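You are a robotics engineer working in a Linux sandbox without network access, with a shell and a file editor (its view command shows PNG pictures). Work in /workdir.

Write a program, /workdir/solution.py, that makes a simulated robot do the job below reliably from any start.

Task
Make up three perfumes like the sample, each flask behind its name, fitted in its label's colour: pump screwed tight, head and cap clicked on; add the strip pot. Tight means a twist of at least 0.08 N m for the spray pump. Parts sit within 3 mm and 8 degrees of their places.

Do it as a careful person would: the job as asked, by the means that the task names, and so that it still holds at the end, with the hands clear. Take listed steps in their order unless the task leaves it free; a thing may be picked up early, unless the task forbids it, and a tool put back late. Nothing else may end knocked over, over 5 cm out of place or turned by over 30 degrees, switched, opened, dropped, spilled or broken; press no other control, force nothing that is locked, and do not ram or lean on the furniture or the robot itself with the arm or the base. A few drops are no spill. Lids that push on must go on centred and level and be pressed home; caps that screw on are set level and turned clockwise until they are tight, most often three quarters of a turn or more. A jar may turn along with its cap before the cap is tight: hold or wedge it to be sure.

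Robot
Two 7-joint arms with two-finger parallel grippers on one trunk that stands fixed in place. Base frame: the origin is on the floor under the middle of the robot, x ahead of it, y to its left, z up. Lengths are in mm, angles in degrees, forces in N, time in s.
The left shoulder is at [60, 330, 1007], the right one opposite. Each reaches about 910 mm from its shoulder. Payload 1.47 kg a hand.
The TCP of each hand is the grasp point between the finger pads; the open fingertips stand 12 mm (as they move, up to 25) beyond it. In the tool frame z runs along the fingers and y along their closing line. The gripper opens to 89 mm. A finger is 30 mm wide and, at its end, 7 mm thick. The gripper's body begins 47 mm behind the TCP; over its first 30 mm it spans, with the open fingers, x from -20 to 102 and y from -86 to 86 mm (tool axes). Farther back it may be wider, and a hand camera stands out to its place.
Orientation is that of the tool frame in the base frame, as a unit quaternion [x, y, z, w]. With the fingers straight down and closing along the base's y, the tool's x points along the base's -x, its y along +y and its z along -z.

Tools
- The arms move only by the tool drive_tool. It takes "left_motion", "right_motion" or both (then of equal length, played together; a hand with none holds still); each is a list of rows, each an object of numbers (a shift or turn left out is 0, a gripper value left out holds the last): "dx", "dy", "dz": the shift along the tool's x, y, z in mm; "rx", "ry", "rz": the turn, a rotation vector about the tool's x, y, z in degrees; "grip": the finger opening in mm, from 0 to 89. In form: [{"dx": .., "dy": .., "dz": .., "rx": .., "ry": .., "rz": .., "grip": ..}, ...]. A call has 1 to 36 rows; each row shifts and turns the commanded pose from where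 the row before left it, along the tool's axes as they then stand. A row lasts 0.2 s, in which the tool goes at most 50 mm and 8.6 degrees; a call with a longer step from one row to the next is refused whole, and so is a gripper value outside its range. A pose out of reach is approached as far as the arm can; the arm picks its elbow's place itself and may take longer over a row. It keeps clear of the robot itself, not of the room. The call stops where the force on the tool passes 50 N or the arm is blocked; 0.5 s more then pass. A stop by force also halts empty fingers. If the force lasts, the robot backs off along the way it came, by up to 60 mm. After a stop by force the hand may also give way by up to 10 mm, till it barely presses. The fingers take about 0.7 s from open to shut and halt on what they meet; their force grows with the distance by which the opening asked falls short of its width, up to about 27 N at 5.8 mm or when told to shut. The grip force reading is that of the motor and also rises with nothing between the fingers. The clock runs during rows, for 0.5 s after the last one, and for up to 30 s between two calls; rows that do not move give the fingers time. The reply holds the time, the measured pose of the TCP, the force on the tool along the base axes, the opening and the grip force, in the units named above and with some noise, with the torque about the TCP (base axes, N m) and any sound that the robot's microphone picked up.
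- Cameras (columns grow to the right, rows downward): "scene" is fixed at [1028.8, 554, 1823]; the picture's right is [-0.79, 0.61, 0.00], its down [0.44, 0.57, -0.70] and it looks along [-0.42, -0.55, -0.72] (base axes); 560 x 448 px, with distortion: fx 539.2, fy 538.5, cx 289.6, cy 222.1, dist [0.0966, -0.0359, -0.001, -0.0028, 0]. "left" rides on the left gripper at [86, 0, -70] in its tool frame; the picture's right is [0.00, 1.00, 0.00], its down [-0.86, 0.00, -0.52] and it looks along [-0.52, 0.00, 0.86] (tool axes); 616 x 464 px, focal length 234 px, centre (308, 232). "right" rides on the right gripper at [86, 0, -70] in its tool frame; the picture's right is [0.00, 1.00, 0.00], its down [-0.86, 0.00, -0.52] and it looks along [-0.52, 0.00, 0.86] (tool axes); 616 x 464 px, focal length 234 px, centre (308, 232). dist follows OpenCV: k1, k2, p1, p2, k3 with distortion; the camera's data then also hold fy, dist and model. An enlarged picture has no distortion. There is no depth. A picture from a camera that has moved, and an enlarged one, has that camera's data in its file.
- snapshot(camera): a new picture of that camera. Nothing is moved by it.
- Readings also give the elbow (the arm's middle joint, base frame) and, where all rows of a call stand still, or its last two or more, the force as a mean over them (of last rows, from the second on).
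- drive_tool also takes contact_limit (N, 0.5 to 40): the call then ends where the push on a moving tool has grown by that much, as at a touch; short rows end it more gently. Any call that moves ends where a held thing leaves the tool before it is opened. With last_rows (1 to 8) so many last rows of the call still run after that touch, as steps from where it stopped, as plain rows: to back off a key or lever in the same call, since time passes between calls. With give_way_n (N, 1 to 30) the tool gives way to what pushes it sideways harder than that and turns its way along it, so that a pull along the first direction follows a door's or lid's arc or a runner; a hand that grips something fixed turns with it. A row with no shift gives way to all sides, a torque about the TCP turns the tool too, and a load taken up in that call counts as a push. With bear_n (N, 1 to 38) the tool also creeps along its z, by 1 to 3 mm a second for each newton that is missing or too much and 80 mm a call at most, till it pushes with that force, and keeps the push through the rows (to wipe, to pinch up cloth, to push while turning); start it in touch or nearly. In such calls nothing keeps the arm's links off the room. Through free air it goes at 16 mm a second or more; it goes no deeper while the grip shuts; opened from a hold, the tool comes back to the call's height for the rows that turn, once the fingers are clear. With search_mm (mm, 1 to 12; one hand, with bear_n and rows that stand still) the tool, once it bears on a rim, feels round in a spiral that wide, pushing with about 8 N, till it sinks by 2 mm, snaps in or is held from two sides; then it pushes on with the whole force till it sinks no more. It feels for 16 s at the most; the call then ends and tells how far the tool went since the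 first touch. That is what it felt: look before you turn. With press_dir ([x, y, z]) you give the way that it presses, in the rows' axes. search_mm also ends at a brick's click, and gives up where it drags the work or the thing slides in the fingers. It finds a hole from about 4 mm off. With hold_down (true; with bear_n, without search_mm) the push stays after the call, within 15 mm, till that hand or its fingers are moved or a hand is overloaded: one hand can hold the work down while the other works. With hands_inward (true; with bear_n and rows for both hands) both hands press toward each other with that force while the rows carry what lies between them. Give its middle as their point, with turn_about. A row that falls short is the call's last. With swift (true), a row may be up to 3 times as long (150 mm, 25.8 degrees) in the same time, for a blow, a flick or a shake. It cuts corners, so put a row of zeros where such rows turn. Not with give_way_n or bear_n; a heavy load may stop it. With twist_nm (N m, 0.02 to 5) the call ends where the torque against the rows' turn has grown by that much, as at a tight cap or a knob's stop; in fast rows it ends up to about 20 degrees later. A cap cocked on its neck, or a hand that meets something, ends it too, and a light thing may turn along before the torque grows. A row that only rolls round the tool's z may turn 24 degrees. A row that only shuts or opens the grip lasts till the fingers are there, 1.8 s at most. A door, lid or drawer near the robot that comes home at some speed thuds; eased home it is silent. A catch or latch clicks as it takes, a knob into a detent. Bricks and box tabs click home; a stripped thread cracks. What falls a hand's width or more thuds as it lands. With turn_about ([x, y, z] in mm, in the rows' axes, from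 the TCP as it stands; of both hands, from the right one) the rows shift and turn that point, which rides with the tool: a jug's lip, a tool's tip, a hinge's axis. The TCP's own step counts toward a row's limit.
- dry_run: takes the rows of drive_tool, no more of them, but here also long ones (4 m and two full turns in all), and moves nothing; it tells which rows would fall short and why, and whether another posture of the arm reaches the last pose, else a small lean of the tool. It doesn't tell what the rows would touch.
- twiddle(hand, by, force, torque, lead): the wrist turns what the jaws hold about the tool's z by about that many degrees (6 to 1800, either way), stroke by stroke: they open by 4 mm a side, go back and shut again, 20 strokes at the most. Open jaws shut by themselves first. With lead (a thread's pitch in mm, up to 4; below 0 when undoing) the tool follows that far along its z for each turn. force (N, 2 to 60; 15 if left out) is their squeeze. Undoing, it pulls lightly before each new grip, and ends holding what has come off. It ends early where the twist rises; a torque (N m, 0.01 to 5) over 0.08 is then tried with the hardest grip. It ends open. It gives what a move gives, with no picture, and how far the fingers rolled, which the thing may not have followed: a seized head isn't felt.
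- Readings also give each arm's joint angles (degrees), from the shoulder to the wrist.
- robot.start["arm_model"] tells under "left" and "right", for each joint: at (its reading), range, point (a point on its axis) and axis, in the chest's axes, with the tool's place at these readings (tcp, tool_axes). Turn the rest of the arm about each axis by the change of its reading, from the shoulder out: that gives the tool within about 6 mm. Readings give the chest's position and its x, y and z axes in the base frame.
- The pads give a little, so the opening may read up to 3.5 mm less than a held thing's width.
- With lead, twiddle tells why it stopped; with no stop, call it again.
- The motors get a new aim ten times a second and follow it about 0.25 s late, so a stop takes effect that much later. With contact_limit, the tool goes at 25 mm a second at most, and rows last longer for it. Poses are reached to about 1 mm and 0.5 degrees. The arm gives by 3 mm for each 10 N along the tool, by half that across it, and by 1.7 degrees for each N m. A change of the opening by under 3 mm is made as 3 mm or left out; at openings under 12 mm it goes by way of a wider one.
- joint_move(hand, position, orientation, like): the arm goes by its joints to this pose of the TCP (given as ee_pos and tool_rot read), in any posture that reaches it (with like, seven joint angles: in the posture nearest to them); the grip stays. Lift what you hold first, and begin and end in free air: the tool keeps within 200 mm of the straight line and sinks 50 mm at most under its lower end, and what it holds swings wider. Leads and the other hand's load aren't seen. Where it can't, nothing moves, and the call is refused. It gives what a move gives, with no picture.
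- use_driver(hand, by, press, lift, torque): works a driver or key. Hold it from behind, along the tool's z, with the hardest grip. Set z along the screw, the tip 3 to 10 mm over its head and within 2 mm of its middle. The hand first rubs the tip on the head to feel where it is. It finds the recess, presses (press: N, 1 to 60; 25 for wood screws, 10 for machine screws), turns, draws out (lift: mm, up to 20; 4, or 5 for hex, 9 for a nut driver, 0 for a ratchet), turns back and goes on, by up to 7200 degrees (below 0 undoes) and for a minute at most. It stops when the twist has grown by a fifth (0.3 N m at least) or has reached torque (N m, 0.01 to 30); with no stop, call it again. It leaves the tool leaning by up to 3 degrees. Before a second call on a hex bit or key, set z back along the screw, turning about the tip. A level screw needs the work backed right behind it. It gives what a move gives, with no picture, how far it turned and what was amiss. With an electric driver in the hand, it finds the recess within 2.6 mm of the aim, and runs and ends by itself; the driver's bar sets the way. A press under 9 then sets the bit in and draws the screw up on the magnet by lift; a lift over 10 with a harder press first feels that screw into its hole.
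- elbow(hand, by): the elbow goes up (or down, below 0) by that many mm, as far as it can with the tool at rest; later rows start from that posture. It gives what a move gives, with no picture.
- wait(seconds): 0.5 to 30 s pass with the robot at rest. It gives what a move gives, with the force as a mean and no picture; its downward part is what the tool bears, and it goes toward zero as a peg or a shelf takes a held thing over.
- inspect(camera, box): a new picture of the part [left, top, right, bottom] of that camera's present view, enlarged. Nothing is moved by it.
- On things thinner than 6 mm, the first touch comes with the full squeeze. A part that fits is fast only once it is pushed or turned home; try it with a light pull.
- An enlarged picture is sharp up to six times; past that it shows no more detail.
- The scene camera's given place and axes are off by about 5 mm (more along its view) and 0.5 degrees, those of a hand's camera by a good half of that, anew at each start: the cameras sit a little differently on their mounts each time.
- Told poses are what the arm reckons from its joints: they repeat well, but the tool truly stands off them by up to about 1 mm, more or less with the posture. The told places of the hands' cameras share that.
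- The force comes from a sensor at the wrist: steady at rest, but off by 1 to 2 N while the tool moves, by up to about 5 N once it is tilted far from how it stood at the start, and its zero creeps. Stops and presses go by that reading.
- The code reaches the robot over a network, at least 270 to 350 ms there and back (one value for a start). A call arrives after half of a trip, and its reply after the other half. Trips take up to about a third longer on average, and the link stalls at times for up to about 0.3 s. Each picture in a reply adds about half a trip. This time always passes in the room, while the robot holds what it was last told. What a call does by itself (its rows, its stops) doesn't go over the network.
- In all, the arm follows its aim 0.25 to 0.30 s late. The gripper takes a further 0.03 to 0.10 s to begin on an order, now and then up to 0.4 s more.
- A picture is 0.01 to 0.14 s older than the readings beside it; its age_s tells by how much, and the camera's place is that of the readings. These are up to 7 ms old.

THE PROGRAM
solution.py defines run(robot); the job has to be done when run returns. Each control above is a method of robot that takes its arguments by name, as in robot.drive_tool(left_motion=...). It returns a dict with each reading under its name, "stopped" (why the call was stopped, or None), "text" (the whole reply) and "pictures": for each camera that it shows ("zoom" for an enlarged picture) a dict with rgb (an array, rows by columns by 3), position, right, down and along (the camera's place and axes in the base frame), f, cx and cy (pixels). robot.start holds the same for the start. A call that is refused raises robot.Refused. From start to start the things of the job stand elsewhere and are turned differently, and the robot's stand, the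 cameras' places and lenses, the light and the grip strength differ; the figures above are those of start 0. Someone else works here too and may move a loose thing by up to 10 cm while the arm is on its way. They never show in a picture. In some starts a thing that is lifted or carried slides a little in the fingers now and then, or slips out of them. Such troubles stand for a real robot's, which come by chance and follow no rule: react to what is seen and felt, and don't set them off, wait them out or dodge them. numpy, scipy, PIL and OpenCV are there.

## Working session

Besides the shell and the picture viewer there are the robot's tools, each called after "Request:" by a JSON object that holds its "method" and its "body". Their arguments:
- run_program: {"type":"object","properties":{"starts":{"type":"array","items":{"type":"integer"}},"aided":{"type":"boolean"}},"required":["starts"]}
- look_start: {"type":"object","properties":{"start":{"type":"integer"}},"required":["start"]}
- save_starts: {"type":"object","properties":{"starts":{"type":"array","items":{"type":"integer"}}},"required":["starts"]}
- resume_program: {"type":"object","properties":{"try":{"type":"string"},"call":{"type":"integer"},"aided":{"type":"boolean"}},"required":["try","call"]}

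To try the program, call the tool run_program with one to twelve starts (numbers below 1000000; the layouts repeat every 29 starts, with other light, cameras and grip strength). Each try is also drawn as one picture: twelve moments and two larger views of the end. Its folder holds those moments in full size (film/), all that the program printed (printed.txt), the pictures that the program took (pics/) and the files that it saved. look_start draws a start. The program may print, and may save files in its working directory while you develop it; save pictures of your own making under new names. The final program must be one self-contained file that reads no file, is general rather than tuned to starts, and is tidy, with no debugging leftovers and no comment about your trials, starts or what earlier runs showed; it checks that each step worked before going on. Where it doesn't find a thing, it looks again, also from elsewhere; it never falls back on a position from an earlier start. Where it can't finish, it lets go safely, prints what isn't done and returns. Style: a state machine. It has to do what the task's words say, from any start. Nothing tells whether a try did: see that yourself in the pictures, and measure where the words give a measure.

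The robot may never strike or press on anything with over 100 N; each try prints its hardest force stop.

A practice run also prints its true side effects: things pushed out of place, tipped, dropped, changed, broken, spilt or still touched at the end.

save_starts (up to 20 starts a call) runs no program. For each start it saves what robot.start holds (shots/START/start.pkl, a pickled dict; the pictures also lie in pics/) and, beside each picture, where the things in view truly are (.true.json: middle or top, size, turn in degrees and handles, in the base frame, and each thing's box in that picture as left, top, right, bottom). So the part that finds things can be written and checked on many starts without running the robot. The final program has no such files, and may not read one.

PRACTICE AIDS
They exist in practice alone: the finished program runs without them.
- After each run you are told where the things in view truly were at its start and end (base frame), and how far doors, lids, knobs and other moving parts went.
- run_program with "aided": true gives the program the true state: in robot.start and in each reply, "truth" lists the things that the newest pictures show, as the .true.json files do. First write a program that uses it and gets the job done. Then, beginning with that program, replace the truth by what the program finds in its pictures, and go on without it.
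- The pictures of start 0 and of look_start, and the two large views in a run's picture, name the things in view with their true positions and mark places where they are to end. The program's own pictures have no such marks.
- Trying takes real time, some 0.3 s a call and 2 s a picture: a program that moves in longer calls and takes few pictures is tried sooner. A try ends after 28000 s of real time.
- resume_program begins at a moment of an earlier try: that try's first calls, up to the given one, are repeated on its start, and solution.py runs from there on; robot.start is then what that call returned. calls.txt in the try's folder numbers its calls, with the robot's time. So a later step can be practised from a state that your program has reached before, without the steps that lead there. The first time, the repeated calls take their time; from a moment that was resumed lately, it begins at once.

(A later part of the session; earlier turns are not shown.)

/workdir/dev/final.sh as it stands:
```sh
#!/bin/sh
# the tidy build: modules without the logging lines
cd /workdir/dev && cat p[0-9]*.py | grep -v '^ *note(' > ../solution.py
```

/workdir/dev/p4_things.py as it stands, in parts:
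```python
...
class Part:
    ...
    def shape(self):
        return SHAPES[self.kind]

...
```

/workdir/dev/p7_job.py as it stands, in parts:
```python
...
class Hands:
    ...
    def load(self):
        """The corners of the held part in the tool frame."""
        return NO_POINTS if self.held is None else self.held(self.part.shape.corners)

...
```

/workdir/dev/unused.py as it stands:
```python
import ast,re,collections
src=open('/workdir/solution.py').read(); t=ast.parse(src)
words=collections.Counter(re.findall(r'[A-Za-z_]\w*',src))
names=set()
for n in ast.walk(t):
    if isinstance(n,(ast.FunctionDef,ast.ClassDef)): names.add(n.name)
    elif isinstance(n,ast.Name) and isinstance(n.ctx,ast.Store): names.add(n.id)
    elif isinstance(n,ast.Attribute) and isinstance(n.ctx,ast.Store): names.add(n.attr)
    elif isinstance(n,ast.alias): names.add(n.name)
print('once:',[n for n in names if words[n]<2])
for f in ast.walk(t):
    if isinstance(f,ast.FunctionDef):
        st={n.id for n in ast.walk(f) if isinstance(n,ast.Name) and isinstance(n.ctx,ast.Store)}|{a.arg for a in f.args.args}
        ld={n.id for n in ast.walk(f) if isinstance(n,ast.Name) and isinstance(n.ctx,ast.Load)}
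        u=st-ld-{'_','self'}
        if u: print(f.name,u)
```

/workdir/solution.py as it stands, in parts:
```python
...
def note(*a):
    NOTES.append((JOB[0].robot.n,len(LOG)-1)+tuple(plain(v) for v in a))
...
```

```bash
cd /workdir/dev; python3 - <<'E'
import pickle
L=pickle.load(open('/workdir/runs/058_start317/log.pkl','rb'))
print([(i,e['tag']) for i,e in enumerate(L['log']) if i>18 and ('flask' in e['tag'] or 'head' in e['tag'])])
E
python3 lv.py 4 0.65 058:317:20,21,23,24,26,27,38,39,41,42,43,44
```

```text
[(19, 'look pink glass flask'), (20, 'pick pink glass flask'), (21, 'pick pink glass flask'), (22, 'check pink glass flask'), (23, 'look blue glass flask'), (24, 'pick blue glass flask'), (25, 'pick blue glass flask'), (26, 'check blue glass flask'), (27, 'look yellow glass flask'), (28, 'pick yellow glass flask'), (29, 'pick yellow glass flask'), (30, 'check yellow glass flask'), (40, 'look gold head'), (41, 'pick gold head'), (42, 'pick gold head'), (43, 'look black head'), (44, 'pick black head'), (45, 'pick black head'), (46, 'look red head'), (47, 'pick red head'), (48, 'pick red head')]
```

View /workdir/v/m.png

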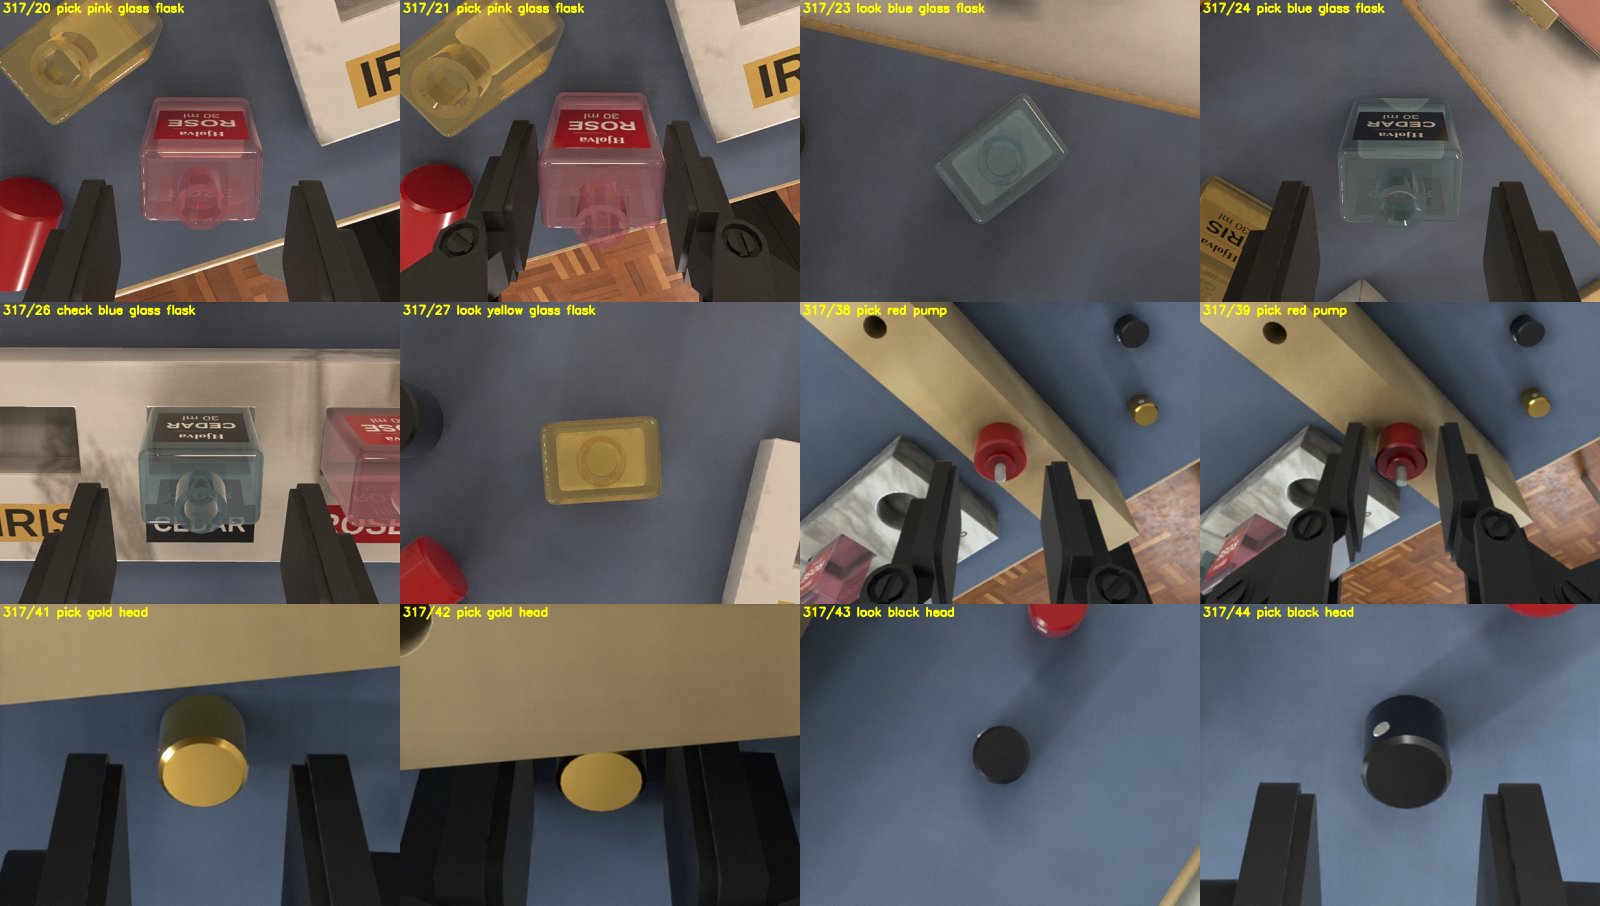

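```bash
cd /workdir/dev; python3 lv.py 3 0.85 058:317:1,3,8; python3 - <<'E'
import cv2,numpy as np
a=cv2.imread('/workdir/v/m.png'); b=cv2.imread('/workdir/runs/058_start317/film.png'); print(a.shape,b.shape)
b=b[b.shape[0]*55//100:]; b=cv2.resize(b,None,fx=a.shape[1]/b.shape[1],fy=a.shape[1]/b.shape[1],interpolation=cv2.INTER_AREA)
cv2.imwrite('/workdir/v/m.png',np.vstack([a,b[:,:a.shape[1]]]))
E
```

```text
(394, 1572, 3) (1000, 1280, 3)
```

View /workdir/v/m.png

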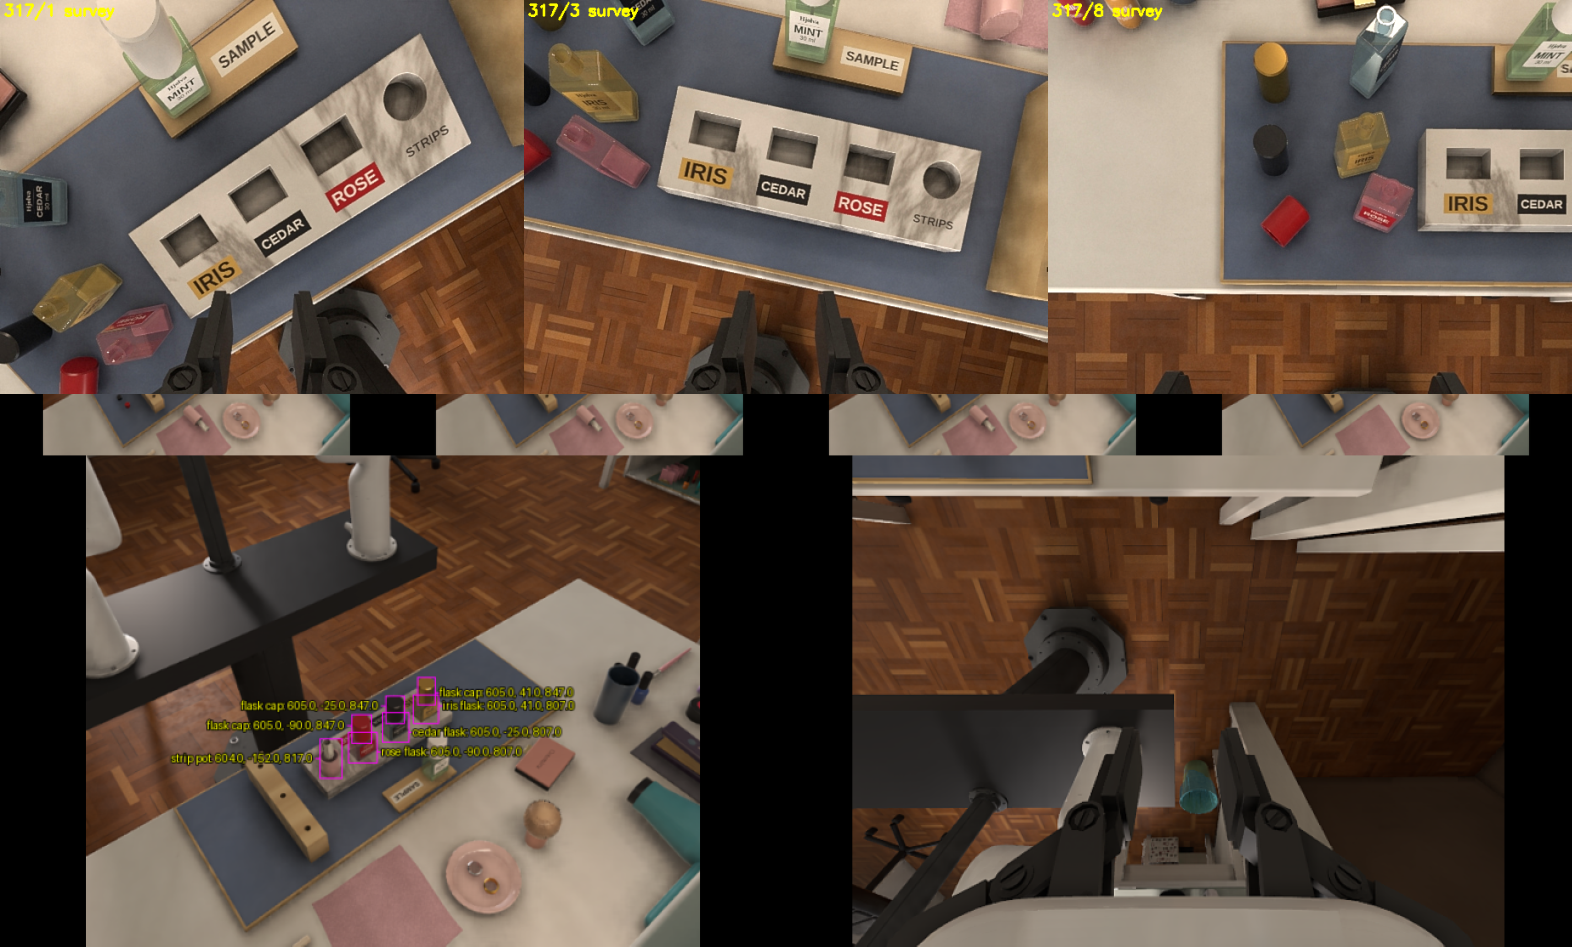

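```bash
cd /workdir/dev; ./final.sh; python3 -m py_compile ../solution.py && python3 unused.py; awk 'length>120' ../solution.py | wc -l; grep -c "note(" ../solution.py; grep -n "note(" ../solution.py; cp ../solution.py final_v54.txt; cp p[0-9]*.py v54/
diff final_v53.txt final_v54.txt
```

```text
once: ['numpy', 'carry', 'survey', '__call__', '__matmul__', 'choose', 'screw', 'release', 'scan', 'recover']
0
0
188c188
<         """Whether the shoulder's joints have turned far against each other, toward their ends."""
---
>         """Whether the shoulder's joints have turned far against each other, or the wrist is bent backward."""
190c190
<         return abs(joints[2]) > 60 or joints[1] < -55
---
>         return abs(joints[2]) > 60 or joints[1] < -55 or joints[5] < -15
217c217
<         beyond = (slack < 10) | (span < 250) | (roll > 155) | (swivel > 140)
---
>         beyond = (slack < 10) | (span < np.where(swivel > 75, 355, 250)) | (roll > 155) | (swivel > 140)
820a821,824
>         elif piece.paint == "white":
>             # A pump's tube is only a little lighter than the white table.
>             lighter = np.clip((tones[0, ..., 2] - tones[1, ..., 2]) / 0.12, 0, 1)
>             edge, outside = np.maximum(edge, lighter), outside * (1 - lighter)
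1458,1459c1462,1465
<         if not (np.linalg.norm(self.arm.aim.p - rest.p) < 20 or self.reach(rest) or self.arm.swing_to(rest)):
<             raise Trouble(f"the {self.arm.name} hand does not get out of the way")
---
>         if np.linalg.norm(self.arm.aim.p - rest.p) > 20 and not self.reach(rest):
>             self.reach(raised(self.arm.aim, 980))
>             if not self.arm.swing_to(rest):
>                 raise Trouble(f"the {self.arm.name} hand does not get out of the way")
1461,1462c1467,1468
<     def use(self, arm):
<         """Makes this the working arm, in a posture that leaves its joints room."""
---
>     def use(self, arm, afresh=False):
>         """Makes this the working arm. If it is wound, or is to begin afresh, it goes into an easy posture."""
1465,1466c1471,1472
<         self.arm = arm
<         if arm.wound and self.held is None:
---
>         self.arm, easy = arm, Pose(vec(620, 280 * arm.side, 1010), tool_axes(0, 0))
>         if self.held is None and (arm.wound or afresh and np.linalg.norm(arm.aim.p - easy.p) > 20):
1468c1474
<             arm.swing_to(Pose(vec(620, 280 * arm.side, 1010), tool_axes(0, 0)))
---
>             arm.swing_to(easy)
1651c1657,1658
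<         if 0.25 < score < 0.93 and (part.misses or self.step.tries > 1) and not (placed and self.step.before):
---
>         sure = 0.93 if part.misses or self.step.tries > 1 else 0.67
>         if 0.25 < score < sure and not (placed and self.step.before):
1680,1681c1687,1688
<         for plan in plans:
<             self.use(plan.arm)
---
>         for afresh, plan in itertools.product((False, True), plans):
>             self.use(plan.arm, afresh)
```

Request:
{"method": "run_program", "body": {"starts": [300,301,302,303,304,305,306,307,308,309,310,311]}}

```text
start 300: the program ran to its end; ended at 1036 s after 554 calls; force stops 0; side effects: none; picture: runs/059_start300/film.png
truly, at the start (base frame, mm): iris flask middle [618.0, 210.0, 799.0], turned -8.0 degrees; cedar flask middle [686.0, 190.0, 799.0], turned -110.0 degrees; rose flask middle [546.0, 190.0, 799.0], turned -82.0 degrees; strip pot middle [609.0, -370.0, 775.0], turned 178.0 degrees; spray pump middle [683.0, -190.0, 805.0], turned -90.0 degrees; spray head middle [537.0, -255.0, 774.0], turned -90.0 degrees; flask cap middle [682.0, 252.0, 782.0], turned -116.0 degrees; spray pump middle [547.0, -190.0, 805.0], turned -90.0 degrees; spray head middle [587.0, -255.0, 774.0], turned -90.0 degrees; flask cap middle [616.0, 268.0, 786.0], turned -90.0 degrees; spray pump middle [615.0, -190.0, 805.0], turned -90.0 degrees; spray head middle [651.0, -241.0, 774.0], turned -72.0 degrees; flask cap middle [546.0, 268.0, 786.0], turned -90.0 degrees; perfume stand middle [593.0, 0.0, 779.0], turned -90.0 degrees; craft board middle [615.0, 0.0, 787.0], turned -90.0 degrees; nail polish cap middle [760.0, 411.0, 799.0], turned -88.0 degrees
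truly, at the end (base frame, mm): iris flask middle [606.0, 92.0, 807.0], turned 90.0 degrees; cedar flask middle [605.0, 26.0, 807.0], turned -90.0 degrees; rose flask middle [605.0, -40.0, 807.0], turned -90.0 degrees; strip pot middle [605.0, -103.0, 817.0], turned -12.0 degrees; flask cap middle [606.0, 92.0, 847.0], turned 72.0 degrees; flask cap middle [605.0, 26.0, 847.0], turned -58.0 degrees; spray pump middle [605.0, -40.0, 819.0], turned -44.0 degrees; flask cap middle [605.0, -40.0, 847.0], turned -126.0 degrees
truly, parts that move: palette lid turns from 0 (shut) to 115 (open) degrees: -0 at the start, -0 to -0 on the way, -0 at the end; face brush head turns from 0 (shut) to 360 (open) degrees: 0 at the start, 0 to 0 on the way, 0 at the end; right bench drawer slides from 0 (shut) to 280 (open) mm: 0 at the start, 0 to 0 on the way, 0 at the end; left bench drawer slides from 0 (shut) to 280 (open) mm: 0 at the start, 0 to 0 on the way, 0 at the end
done: three perfumes and the strip pot are on the stand

start 301: the program ran to its end; ended at 1111 s after 591 calls; force stops 0; side effects: none; picture: runs/059_start301/film.png
truly, at the start (base frame, mm): iris flask middle [714.0, 156.0, 799.0], turned 12.0 degrees; cedar flask middle [788.0, 154.0, 799.0], turned -154.0 degrees; rose flask middle [646.0, 140.0, 799.0], turned -82.0 degrees; strip pot middle [655.0, -415.0, 801.0], turned -169.0 degrees; spray pump middle [783.0, -240.0, 805.0], turned -90.0 degrees; spray head middle [637.0, -305.0, 774.0], turned -90.0 degrees; flask cap middle [786.0, 218.0, 786.0], turned -90.0 degrees; spray pump middle [647.0, -240.0, 805.0], turned -90.0 degrees; spray head middle [673.0, -290.0, 774.0], turned 105.0 degrees; flask cap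 middle [716.0, 218.0, 786.0], turned -90.0 degrees; spray pump middle [715.0, -240.0, 805.0], turned -90.0 degrees; spray head middle [753.0, -295.0, 774.0], turned -66.0 degrees; flask cap middle [646.0, 218.0, 786.0], turned -90.0 degrees; perfume stand middle [692.0, -50.0, 779.0], turned -90.0 degrees
truly, at the end (base frame, mm): iris flask middle [705.0, 42.0, 807.0], turned 90.0 degrees; cedar flask middle [705.0, -24.0, 807.0], turned -90.0 degrees; rose flask middle [705.0, -90.0, 807.0], turned -90.0 degrees; strip pot middle [705.0, -152.0, 817.0], turned -149.0 degrees; spray pump middle [705.0, 42.0, 819.0], turned -121.0 degrees; spray head middle [705.0, 42.0, 852.0], turned 43.0 degrees; flask cap middle [705.0, 42.0, 847.0], turned -164.0 degrees; spray pump middle [705.0, -24.0, 819.0], turned -106.0 degrees; flask cap middle [705.0, -24.0, 847.0], turned -173.0 degrees; spray pump middle [705.0, -90.0, 819.0], turned -12.0 degrees; flask cap middle [705.0, -90.0, 847.0], turned -44.0 degrees
truly, parts that move: palette lid turns from 0 (shut) to 115 (open) degrees: -0 at the start, -0 to -0 on the way, -0 at the end; right bench drawer slides from 0 (shut) to 280 (open) mm: 0 at the start, 0 to 0 on the way, 0 at the end; left bench drawer slides from 0 (shut) to 280 (open) mm: 0 at the start, 0 to 0 on the way, 0 at the end
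done: three perfumes and the strip pot are on the stand

start 302: the program ran to its end; ended at 1776 s after 1062 calls; force stops 0; side effects: pf pot on the floor; picture: runs/059_start302/film.png
truly, at the start (base frame, mm): iris flask middle [666.0, 190.0, 799.0], turned -75.0 degrees; cedar flask middle [736.0, 190.0, 799.0], turned -110.0 degrees; rose flask middle [596.0, 190.0, 799.0], turned -82.0 degrees; strip pot middle [562.0, 0.0, 809.0], turned -37.0 degrees; spray pump middle [733.0, -190.0, 805.0], turned -90.0 degrees; spray head middle [587.0, -240.0, 774.0], turned -159.0 degrees; flask cap middle [754.0, 258.0, 782.0], turned -107.0 degrees; spray pump middle [597.0, -190.0, 805.0], turned -90.0 degrees; spray head middle [637.0, -255.0, 774.0], turned -90.0 degrees; flask cap middle [666.0, 268.0, 786.0], turned -90.0 degrees; spray pump middle [665.0, -190.0, 805.0], turned -90.0 degrees; spray head middle [687.0, -255.0, 774.0], turned -90.0 degrees; flask cap middle [602.0, 252.0, 782.0], turned -179.0 degrees; perfume stand middle [642.0, 0.0, 779.0], turned -90.0 degrees; craft board middle [665.0, 0.0, 787.0], turned -90.0 degrees; sample spray middle [753.0, 32.0, 818.0], turned -90.0 degrees
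truly, at the end (base frame, mm): iris flask middle [655.0, 91.0, 807.0], turned -90.0 degrees; cedar flask middle [655.0, 26.0, 807.0], turned -90.0 degrees; rose flask middle [655.0, -40.0, 807.0], turned -90.0 degrees; strip pot middle [270.0, 110.0, 15.0], turned -99.0 degrees; spray pump middle [655.0, 91.0, 819.0], turned -45.0 degrees; spray head middle [655.0, 91.0, 852.0], turned -57.0 degrees; flask cap middle [655.0, 91.0, 847.0], turned 152.0 degrees; spray pump middle [655.0, 26.0, 819.0], turned -57.0 degrees; flask cap middle [655.0, 26.0, 847.0], turned 180.0 degrees; spray pump middle [655.0, -40.0, 819.0], turned -164.0 degrees; flask cap middle [655.0, -40.0, 847.0], turned -101.0 degrees
truly, parts that move: palette lid turns from 0 (shut) to 115 (open) degrees: -0 at the start, -0 to -0 on the way, -0 at the end; right bench drawer slides from 0 (shut) to 280 (open) mm: 0 at the start, 0 to 0 on the way, 0 at the end; left bench drawer slides from 0 (shut) to 280 (open) mm: 0 at the start, 0 to 0 on the way, 0 at the end; face brush head turns from 0 (shut) to 360 (open) degrees: 0 at the start, 0 to 0 on the way, 0 at the end
carry: the right hand was stopped: stopped in row 4 (right hand): the held thing left the tool; the commanded pose is now the measured one
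look: the strip pot is not where it was seen
look: the strip pot is not where it was seen
look: the strip pot is not where it was seen
look: the strip pot is not where it was seen
look: the strip pot is not where it was seen
look: the strip pot is not where it was seen
look: the strip pot is not where it was seen
look: the strip pot is not where it was seen
look: the strip pot is not where it was seen
look: the strip pot is not where it was seen
look: the strip pot is not where it was seen
look: the strip pot is not where it was seen
look: the strip pot is not where it was seen
not done: strip pot

start 303: the program ran to its end; ended at 1104 s after 584 calls; force stops 0; side effects: none; picture: runs/059_start303/film.png
truly, at the start (base frame, mm): iris flask middle [653.0, 55.0, 799.0], turned 131.0 degrees; cedar flask middle [736.0, 40.0, 799.0], turned -110.0 degrees; rose flask middle [596.0, 40.0, 799.0], turned -82.0 degrees; strip pot middle [763.0, -466.0, 809.0], turned 25.0 degrees; spray pump middle [733.0, -340.0, 805.0], turned -90.0 degrees; flask cap middle [736.0, 118.0, 786.0], turned -90.0 degrees; spray pump middle [597.0, -340.0, 805.0], turned -90.0 degrees; flask cap middle [648.0, 124.0, 782.0], turned 51.0 degrees; spray pump middle [665.0, -340.0, 805.0], turned -90.0 degrees; flask cap middle [583.0, 107.0, 782.0], turned 130.0 degrees
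truly, at the end (base frame, mm): iris flask middle [656.0, -58.0, 807.0], turned 90.0 degrees; cedar flask middle [656.0, -123.0, 807.0], turned -90.0 degrees; rose flask middle [656.0, -190.0, 807.0], turned -90.0 degrees; strip pot middle [654.0, -252.0, 817.0], turned 55.0 degrees; spray pump middle [656.0, -58.0, 819.0], turned -105.0 degrees; flask cap middle [656.0, -58.0, 847.0], turned -76.0 degrees; spray pump middle [656.0, -123.0, 819.0], turned -78.0 degrees; flask cap middle [656.0, -123.0, 847.0], turned -177.0 degrees; spray pump middle [656.0, -190.0, 819.0], turned -138.0 degrees; flask cap middle [656.0, -190.0, 847.0], turned 169.0 degrees
truly, parts that move: palette lid turns from 0 (shut) to 115 (open) degrees: -0 at the start, -0 to -0 on the way, -0 at the end; middle bench drawer slides from 0 (shut) to 280 (open) mm: 0 at the start, 0 to 0 on the way, 0 at the end; face brush head turns from 0 (shut) to 360 (open) degrees: 0 at the start, 0 to 0 on the way, 0 at the end; right bench drawer slides from 0 (shut) to 280 (open) mm: 0 at the start, 0 to 0 on the way, 0 at the end; left bench drawer slides from 0 (shut) to 280 (open) mm: 0 at the start, 0 to 0 on the way, 0 at the end
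pick: the black head is not where it was seen
done: three perfumes and the strip pot are on the stand

start 304: the program ran to its end; ended at 1226 s after 676 calls; force stops 0; side effects: none; picture: runs/059_start304/film.png
truly, at the start (base frame, mm): iris flask middle [615.0, 240.0, 799.0], turned -75.0 degrees; cedar flask middle [685.0, 240.0, 799.0], turned -110.0 degrees; rose flask middle [545.0, 240.0, 799.0], turned -82.0 degrees; strip pot middle [569.0, -333.0, 801.0], turned -100.0 degrees; spray pump middle [684.0, -140.0, 805.0], turned -90.0 degrees; spray head middle [538.0, -205.0, 774.0], turned -90.0 degrees; flask cap middle [692.0, 332.0, 782.0], turned 156.0 degrees; spray pump middle [548.0, -140.0, 805.0], turned -90.0 degrees; spray head middle [590.0, -222.0, 774.0], turned 52.0 degrees; flask cap middle [615.0, 318.0, 786.0], turned -90.0 degrees; spray pump middle [616.0, -140.0, 805.0], turned -90.0 degrees; spray head middle [638.0, -205.0, 774.0], turned -90.0 degrees; flask cap middle [545.0, 318.0, 786.0], turned -90.0 degrees; nail polish cap middle [760.0, 461.0, 799.0], turned -88.0 degrees; nail polish cap middle [762.0, 507.0, 799.0], turned -102.0 degrees; nail polish bottle middle [760.0, 461.0, 782.0], turned -88.0 degrees
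truly, at the end (base frame, mm): iris flask middle [605.0, 141.0, 807.0], turned -90.0 degrees; cedar flask middle [605.0, 76.0, 807.0], turned -90.0 degrees; rose flask middle [605.0, 10.0, 807.0], turned -90.0 degrees; strip pot middle [604.0, -52.0, 817.0], turned -66.0 degrees; flask cap middle [605.0, 141.0, 847.0], turned 48.0 degrees; flask cap middle [605.0, 76.0, 847.0], turned -148.0 degrees; flask cap middle [605.0, 10.0, 847.0], turned -47.0 degrees
truly, parts that move: palette lid turns from 0 (shut) to 115 (open) degrees: -0 at the start, -0 to -0 on the way, -0 at the end; face brush head turns from 0 (shut) to 360 (open) degrees: 0 at the start, 0 to 0 on the way, 0 at the end; right bench drawer slides from 0 (shut) to 280 (open) mm: 0 at the start, 0 to 0 on the way, 0 at the end; left bench drawer slides from 0 (shut) to 280 (open) mm: 0 at the start, 0 to 0 on the way, 0 at the end
carry: the left hand was stopped: stopped in row 6 (left hand): the held thing left the tool; the commanded pose is now the measured one
carry: the left hand was stopped: stopped in row 9 (left hand): the held thing left the tool; the commanded pose is now the measured one
carry: the left hand was stopped: stopped in row 5 (left hand): the held thing left the tool; the commanded pose is now the measured one
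done: three perfumes and the strip pot are on the stand

start 305: the program ran to its end; ended at 964 s after 531 calls; force stops 0; side effects: none; picture: runs/059_start305/film.png
truly, at the start (base frame, mm): iris flask middle [607.0, 130.0, 799.0], turned 7.0 degrees; cedar flask middle [674.0, 126.0, 799.0], turned 118.0 degrees; rose flask middle [546.0, 140.0, 799.0], turned -82.0 degrees; strip pot middle [510.0, -334.0, 809.0], turned 0.0 degrees; spray pump middle [683.0, -240.0, 805.0], turned -90.0 degrees; spray head middle [523.0, -291.0, 774.0], turned 131.0 degrees; flask cap middle [686.0, 218.0, 786.0], turned -90.0 degrees; spray pump middle [547.0, -240.0, 805.0], turned -90.0 degrees; spray head middle [587.0, -305.0, 774.0], turned -90.0 degrees; flask cap middle [611.0, 201.0, 782.0], turned 97.0 degrees; spray pump middle [615.0, -240.0, 805.0], turned -90.0 degrees; spray head middle [637.0, -305.0, 774.0], turned -90.0 degrees; flask cap middle [530.0, 220.0, 782.0], turned -165.0 degrees; perfume stand middle [592.0, -50.0, 779.0], turned -90.0 degrees; craft board middle [615.0, -50.0, 787.0], turned -90.0 degrees; sample spray middle [702.0, -18.0, 818.0], turned -90.0 degrees
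truly, at the end (base frame, mm): iris flask middle [606.0, 42.0, 807.0], turned 90.0 degrees; cedar flask middle [605.0, -24.0, 807.0], turned 90.0 degrees; rose flask middle [605.0, -91.0, 807.0], turned -90.0 degrees; strip pot middle [604.0, -153.0, 817.0], turned 46.0 degrees; spray pump middle [606.0, 42.0, 819.0], turned -32.0 degrees; spray head middle [606.0, 42.0, 852.0], turned 174.0 degrees; flask cap middle [606.0, 42.0, 847.0], turned -32.0 degrees; spray pump middle [605.0, -24.0, 819.0], turned -30.0 degrees; flask cap middle [605.0, -24.0, 847.0], turned 49.0 degrees; spray pump middle [605.0, -91.0, 819.0], turned -14.0 degrees; flask cap middle [605.0, -91.0, 847.0], turned 131.0 degrees
truly, parts that move: palette lid turns from 0 (shut) to 115 (open) degrees: -0 at the start, -0 to -0 on the way, -0 at the end; right bench drawer slides from 0 (shut) to 280 (open) mm: 0 at the start, 0 to 0 on the way, 0 at the end; left bench drawer slides from 0 (shut) to 280 (open) mm: 0 at the start, 0 to 0 on the way, 0 at the end
done: three perfumes and the strip pot are on the stand

start 306: the program ran to its end; ended at 1068 s after 575 calls; force stops 0; side effects: none; picture: runs/059_start306/film.png
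truly, at the start (base frame, mm): iris flask middle [671.0, 80.0, 799.0], turned 133.0 degrees; cedar flask middle [736.0, 90.0, 799.0], turned -110.0 degrees; rose flask middle [596.0, 90.0, 799.0], turned -82.0 degrees; strip pot middle [730.0, -237.0, 809.0], turned 144.0 degrees; spray pump middle [733.0, -290.0, 805.0], turned -90.0 degrees; spray head middle [587.0, -355.0, 774.0], turned -90.0 degrees; flask cap middle [736.0, 168.0, 786.0], turned -90.0 degrees; spray pump middle [597.0, -290.0, 805.0], turned -90.0 degrees; spray head middle [637.0, -355.0, 774.0], turned -90.0 degrees; flask cap middle [652.0, 170.0, 782.0], turned 11.0 degrees; spray pump middle [665.0, -290.0, 805.0], turned -90.0 degrees; spray head middle [687.0, -355.0, 774.0], turned -90.0 degrees; flask cap middle [596.0, 187.0, 782.0], turned -2.0 degrees; perfume stand middle [642.0, -100.0, 779.0], turned -90.0 degrees; craft board middle [665.0, -100.0, 787.0], turned -90.0 degrees; sample spray middle [752.0, -68.0, 818.0], turned -90.0 degrees
truly, at the end (base frame, mm): iris flask middle [656.0, -7.0, 807.0], turned 90.0 degrees; cedar flask middle [655.0, -74.0, 807.0], turned -90.0 degrees; rose flask middle [655.0, -141.0, 807.0], turned -90.0 degrees; strip pot middle [654.0, -202.0, 817.0], turned 99.0 degrees; spray pump middle [656.0, -7.0, 819.0], turned -93.0 degrees; flask cap middle [656.0, -7.0, 847.0], turned 179.0 degrees; flask cap middle [655.0, -74.0, 847.0], turned -152.0 degrees; flask cap middle [655.0, -141.0, 847.0], turned -155.0 degrees
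truly, parts that move: palette lid turns from 0 (shut) to 115 (open) degrees: -0 at the start, -0 to -0 on the way, -0 at the end; right bench drawer slides from 0 (shut) to 280 (open) mm: 0 at the start, 0 to 0 on the way, 0 at the end; left bench drawer slides from 0 (shut) to 280 (open) mm: 0 at the start, 0 to 0 on the way, 0 at the end
done: three perfumes and the strip pot are on the stand

start 307: the program ran to its end; ended at 1112 s after 587 calls; force stops 0; side effects: none; picture: runs/059_start307/film.png
truly, at the start (base frame, mm): iris flask middle [666.0, 140.0, 799.0], turned -75.0 degrees; cedar flask middle [736.0, 140.0, 799.0], turned -110.0 degrees; rose flask middle [596.0, 140.0, 799.0], turned -82.0 degrees; strip pot middle [701.0, -425.0, 775.0], turned 2.0 degrees; spray pump middle [733.0, -240.0, 805.0], turned -90.0 degrees; spray head middle [574.0, -316.0, 774.0], turned 7.0 degrees; flask cap middle [721.0, 209.0, 782.0], turned 134.0 degrees; spray pump middle [597.0, -240.0, 805.0], turned -90.0 degrees; spray head middle [637.0, -305.0, 774.0], turned -90.0 degrees; flask cap middle [666.0, 218.0, 786.0], turned -90.0 degrees; spray pump middle [665.0, -240.0, 805.0], turned -90.0 degrees; spray head middle [687.0, -305.0, 774.0], turned -90.0 degrees; flask cap middle [596.0, 218.0, 786.0], turned -90.0 degrees; perfume stand middle [642.0, -50.0, 779.0], turned -90.0 degrees; craft board middle [665.0, -50.0, 787.0], turned -90.0 degrees; sample spray middle [752.0, -18.0, 818.0], turned -90.0 degrees
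truly, at the end (base frame, mm): iris flask middle [654.0, 41.0, 807.0], turned -90.0 degrees; cedar flask middle [655.0, -24.0, 807.0], turned -90.0 degrees; rose flask middle [655.0, -91.0, 807.0], turned -90.0 degrees; strip pot middle [654.0, -152.0, 817.0], turned 101.0 degrees; spray pump middle [654.0, 41.0, 819.0], turned -93.0 degrees; spray head middle [654.0, 41.0, 852.0], turned -87.0 degrees; flask cap middle [654.0, 41.0, 847.0], turned 78.0 degrees; spray pump middle [655.0, -24.0, 819.0], turned -149.0 degrees; flask cap middle [655.0, -24.0, 847.0], turned -169.0 degrees; spray pump middle [655.0, -91.0, 819.0], turned -91.0 degrees; flask cap middle [655.0, -91.0, 847.0], turned -88.0 degrees
truly, parts that move: palette lid turns from 0 (shut) to 115 (open) degrees: -0 at the start, -0 to -0 on the way, -0 at the end; right bench drawer slides from 0 (shut) to 280 (open) mm: 0 at the start, 0 to 0 on the way, 0 at the end; left bench drawer slides from 0 (shut) to 280 (open) mm: 0 at the start, 0 to 0 on the way, 0 at the end
pick: the gold head is not where it was seen
plan: there is no way to take the gold head now
done: three perfumes and the strip pot are on the stand

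start 308: the program ran to its end; ended at 1006 s after 537 calls; force stops 0; side effects: none; picture: runs/059_start308/film.png
truly, at the start (base frame, mm): iris flask middle [616.0, 90.0, 799.0], turned -75.0 degrees; cedar flask middle [691.0, 79.0, 799.0], turned 12.0 degrees; rose flask middle [553.0, 75.0, 799.0], turned -78.0 degrees; strip pot middle [720.0, -404.0, 809.0], turned -164.0 degrees; spray pump middle [683.0, -290.0, 805.0], turned -90.0 degrees; spray head middle [537.0, -355.0, 774.0], turned -90.0 degrees; flask cap middle [686.0, 168.0, 786.0], turned -90.0 degrees; spray pump middle [547.0, -290.0, 805.0], turned -90.0 degrees; spray head middle [587.0, -355.0, 774.0], turned -90.0 degrees; flask cap middle [616.0, 168.0, 786.0], turned -90.0 degrees; spray pump middle [615.0, -290.0, 805.0], turned -90.0 degrees; spray head middle [637.0, -355.0, 774.0], turned -90.0 degrees; flask cap middle [546.0, 168.0, 786.0], turned -90.0 degrees; perfume stand middle [592.0, -100.0, 779.0], turned -90.0 degrees; craft board middle [615.0, -100.0, 787.0], turned -90.0 degrees; sample spray middle [702.0, -68.0, 818.0], turned -90.0 degrees
truly, at the end (base frame, mm): iris flask middle [605.0, -8.0, 807.0], turned -90.0 degrees; cedar flask middle [605.0, -74.0, 807.0], turned -90.0 degrees; rose flask middle [605.0, -140.0, 807.0], turned -90.0 degrees; strip pot middle [605.0, -202.0, 817.0], turned -137.0 degrees; spray pump middle [605.0, -8.0, 819.0], turned 175.0 degrees; spray head middle [605.0, -8.0, 852.0], turned -138.0 degrees; flask cap middle [605.0, -8.0, 847.0], turned -121.0 degrees; spray pump middle [605.0, -74.0, 819.0], turned -164.0 degrees; flask cap middle [605.0, -74.0, 847.0], turned -132.0 degrees;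 spray pump middle [605.0, -140.0, 819.0], turned -62.0 degrees; flask cap middle [605.0, -140.0, 847.0], turned -90.0 degrees
truly, parts that move: palette lid turns from 0 (shut) to 115 (open) degrees: -0 at the start, -0 to -0 on the way, -0 at the end; right bench drawer slides from 0 (shut) to 280 (open) mm: 0 at the start, 0 to 0 on the way, 0 at the end; left bench drawer slides from 0 (shut) to 280 (open) mm: 0 at the start, 0 to 0 on the way, 0 at the end; face brush head turns from 0 (shut) to 360 (open) degrees: 0 at the start, 0 to 0 on the way, 0 at the end
done: three perfumes and the strip pot are on the stand

start 309: the program ran to its end; ended at 1077 s after 554 calls; force stops 0; side effects: none; picture: runs/059_start309/film.png
truly, at the start (base frame, mm): iris flask middle [665.0, 140.0, 799.0], turned -75.0 degrees; cedar flask middle [735.0, 140.0, 799.0], turned -110.0 degrees; rose flask middle [587.0, 132.0, 799.0], turned -58.0 degrees; strip pot middle [850.0, -247.0, 775.0], turned -94.0 degrees; spray pump middle [734.0, -240.0, 805.0], turned -90.0 degrees; spray head middle [590.0, -290.0, 774.0], turned -82.0 degrees; flask cap middle [735.0, 218.0, 786.0], turned -90.0 degrees; spray pump middle [598.0, -240.0, 805.0], turned -90.0 degrees; spray head middle [637.0, -305.0, 774.0], turned -90.0 degrees; flask cap middle [665.0, 218.0, 786.0], turned -90.0 degrees; spray pump middle [666.0, -240.0, 805.0], turned -90.0 degrees; spray head middle [684.0, -295.0, 774.0], turned -117.0 degrees; flask cap middle [583.0, 228.0, 782.0], turned -164.0 degrees
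truly, at the end (base frame, mm): iris flask middle [655.0, 42.0, 807.0], turned -90.0 degrees; cedar flask middle [656.0, -24.0, 807.0], turned -90.0 degrees; rose flask middle [655.0, -89.0, 807.0], turned -90.0 degrees; strip pot middle [656.0, -152.0, 817.0], turned -89.0 degrees; spray pump middle [655.0, 42.0, 819.0], turned -117.0 degrees; spray head middle [655.0, 42.0, 852.0], turned 28.0 degrees; flask cap middle [655.0, 42.0, 847.0], turned -110.0 degrees; spray pump middle [656.0, -24.0, 819.0], turned -125.0 degrees; flask cap middle [656.0, -24.0, 847.0], turned -124.0 degrees; spray pump middle [655.0, -89.0, 819.0], turned -13.0 degrees; flask cap middle [655.0, -89.0, 847.0], turned -162.0 degrees
truly, parts that move: palette lid turns from 0 (shut) to 115 (open) degrees: -0 at the start, -0 to -0 on the way, -0 at the end; right bench drawer slides from 0 (shut) to 280 (open) mm: 0 at the start, 0 to 0 on the way, 0 at the end; left bench drawer slides from 0 (shut) to 280 (open) mm: 0 at the start, 0 to 0 on the way, 0 at the end; face brush head turns from 0 (shut) to 360 (open) degrees: 0 at the start, 0 to 0 on the way, 0 at the end; face brush button slides from 0 (shut) to 2 (open) mm: -0 at the start, -0 to -0 on the way, -0 at the end
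done: three perfumes and the strip pot are on the stand

start 310: the program ran to its end; ended at 1076 s after 574 calls; force stops 0; side effects: none; picture: runs/059_start310/film.png
truly, at the start (base frame, mm): iris flask middle [616.0, 240.0, 799.0], turned -75.0 degrees; cedar flask middle [686.0, 240.0, 799.0], turned -110.0 degrees; rose flask middle [546.0, 240.0, 799.0], turned -82.0 degrees; strip pot middle [685.0, -364.0, 801.0], turned 176.0 degrees; spray pump middle [683.0, -140.0, 805.0], turned -90.0 degrees; spray head middle [553.0, -203.0, 774.0], turned -28.0 degrees; flask cap middle [686.0, 318.0, 786.0], turned -90.0 degrees; spray pump middle [547.0, -140.0, 805.0], turned -90.0 degrees; spray head middle [587.0, -205.0, 774.0], turned -90.0 degrees; flask cap middle [605.0, 323.0, 782.0], turned -157.0 degrees; spray pump middle [604.0, -169.0, 779.0], turned 135.0 degrees; spray head middle [637.0, -205.0, 774.0], turned -90.0 degrees; flask cap middle [541.0, 334.0, 782.0], turned -75.0 degrees; perfume stand middle [593.0, 50.0, 779.0], turned -90.0 degrees; craft board middle [615.0, 50.0, 787.0], turned -90.0 degrees; sample spray middle [703.0, 82.0, 818.0], turned -90.0 degrees
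truly, at the end (base frame, mm): iris flask middle [606.0, 142.0, 807.0], turned -90.0 degrees; cedar flask middle [605.0, 75.0, 807.0], turned -90.0 degrees; rose flask middle [605.0, 10.0, 807.0], turned -90.0 degrees; strip pot middle [604.0, -53.0, 817.0], turned -37.0 degrees; spray pump middle [606.0, 142.0, 819.0], turned -139.0 degrees; spray head middle [606.0, 142.0, 852.0], turned -101.0 degrees; flask cap middle [606.0, 142.0, 847.0], turned -103.0 degrees; spray pump middle [605.0, 75.0, 819.0], turned -92.0 degrees; flask cap middle [605.0, 75.0, 847.0], turned 101.0 degrees; flask cap middle [605.0, 10.0, 847.0], turned -107.0 degrees
truly, parts that move: palette lid turns from 0 (shut) to 115 (open) degrees: -0 at the start, -0 to -0 on the way, -0 at the end; right bench drawer slides from 0 (shut) to 280 (open) mm: 0 at the start, 0 to 0 on the way, 0 at the end; face brush head turns from 0 (shut) to 360 (open) degrees: 0 at the start, 0 to 0 on the way, 0 at the end; left bench drawer slides from 0 (shut) to 280 (open) mm: 0 at the start, 0 to 0 on the way, 0 at the end
done: three perfumes and the strip pot are on the stand

start 311: the program ran to its end; ended at 1276 s after 706 calls; force stops 0; side effects: none; picture: runs/059_start311/film.png
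truly, at the start (base frame, mm): iris flask middle [619.0, 173.0, 799.0], turned 97.0 degrees; cedar flask middle [686.0, 190.0, 799.0], turned -110.0 degrees; rose flask middle [565.0, 172.0, 799.0], turned -23.0 degrees; strip pot middle [802.0, -151.0, 775.0], turned 88.0 degrees; spray pump middle [683.0, -190.0, 805.0], turned -90.0 degrees; spray head middle [537.0, -255.0, 774.0], turned -90.0 degrees; flask cap middle [686.0, 268.0, 786.0], turned -90.0 degrees; spray pump middle [547.0, -190.0, 805.0], turned -90.0 degrees; spray head middle [587.0, -255.0, 774.0], turned -90.0 degrees; flask cap middle [620.0, 278.0, 782.0], turned -130.0 degrees; spray pump middle [615.0, -190.0, 805.0], turned -90.0 degrees; spray head middle [620.0, -241.0, 774.0], turned -116.0 degrees; flask cap middle [554.0, 284.0, 782.0], turned -156.0 degrees; perfume stand middle [592.0, 0.0, 779.0], turned -90.0 degrees; craft board middle [615.0, 0.0, 787.0], turned -90.0 degrees; sample spray middle [703.0, 32.0, 818.0], turned -90.0 degrees
truly, at the end (base frame, mm): iris flask middle [605.0, 92.0, 807.0], turned 90.0 degrees; cedar flask middle [605.0, 25.0, 807.0], turned 90.0 degrees; rose flask middle [605.0, -40.0, 807.0], turned -90.0 degrees; strip pot middle [605.0, -102.0, 817.0], turned 148.0 degrees; spray pump middle [605.0, 92.0, 819.0], turned -25.0 degrees; spray head middle [605.0, 92.0, 852.0], turned -38.0 degrees; flask cap middle [605.0, 92.0, 847.0], turned -90.0 degrees; spray pump middle [605.0, 25.0, 819.0], turned -160.0 degrees; flask cap middle [605.0, 25.0, 847.0], turned 72.0 degrees; spray pump middle [605.0, -40.0, 819.0], turned -37.0 degrees; flask cap middle [605.0, -40.0, 847.0], turned 140.0 degrees
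truly, parts that move: palette lid turns from 0 (shut) to 115 (open) degrees: -0 at the start, -0 to -0 on the way, -0 at the end; right bench drawer slides from 0 (shut) to 280 (open) mm: 0 at the start, 0 to 0 on the way, 0 at the end; left bench drawer slides from 0 (shut) to 280 (open) mm: 0 at the start, 0 to 0 on the way, 0 at the end; face brush head turns from 0 (shut) to 360 (open) degrees: 0 at the start, 0 to 0 on the way, 0 at the end
set: the blue glass flask does not go to its place
carry: the left hand was stopped: stopped in row 5 (left hand): the held thing left the tool; the commanded pose is now the measured one
done: three perfumes and the strip pot are on the stand
```

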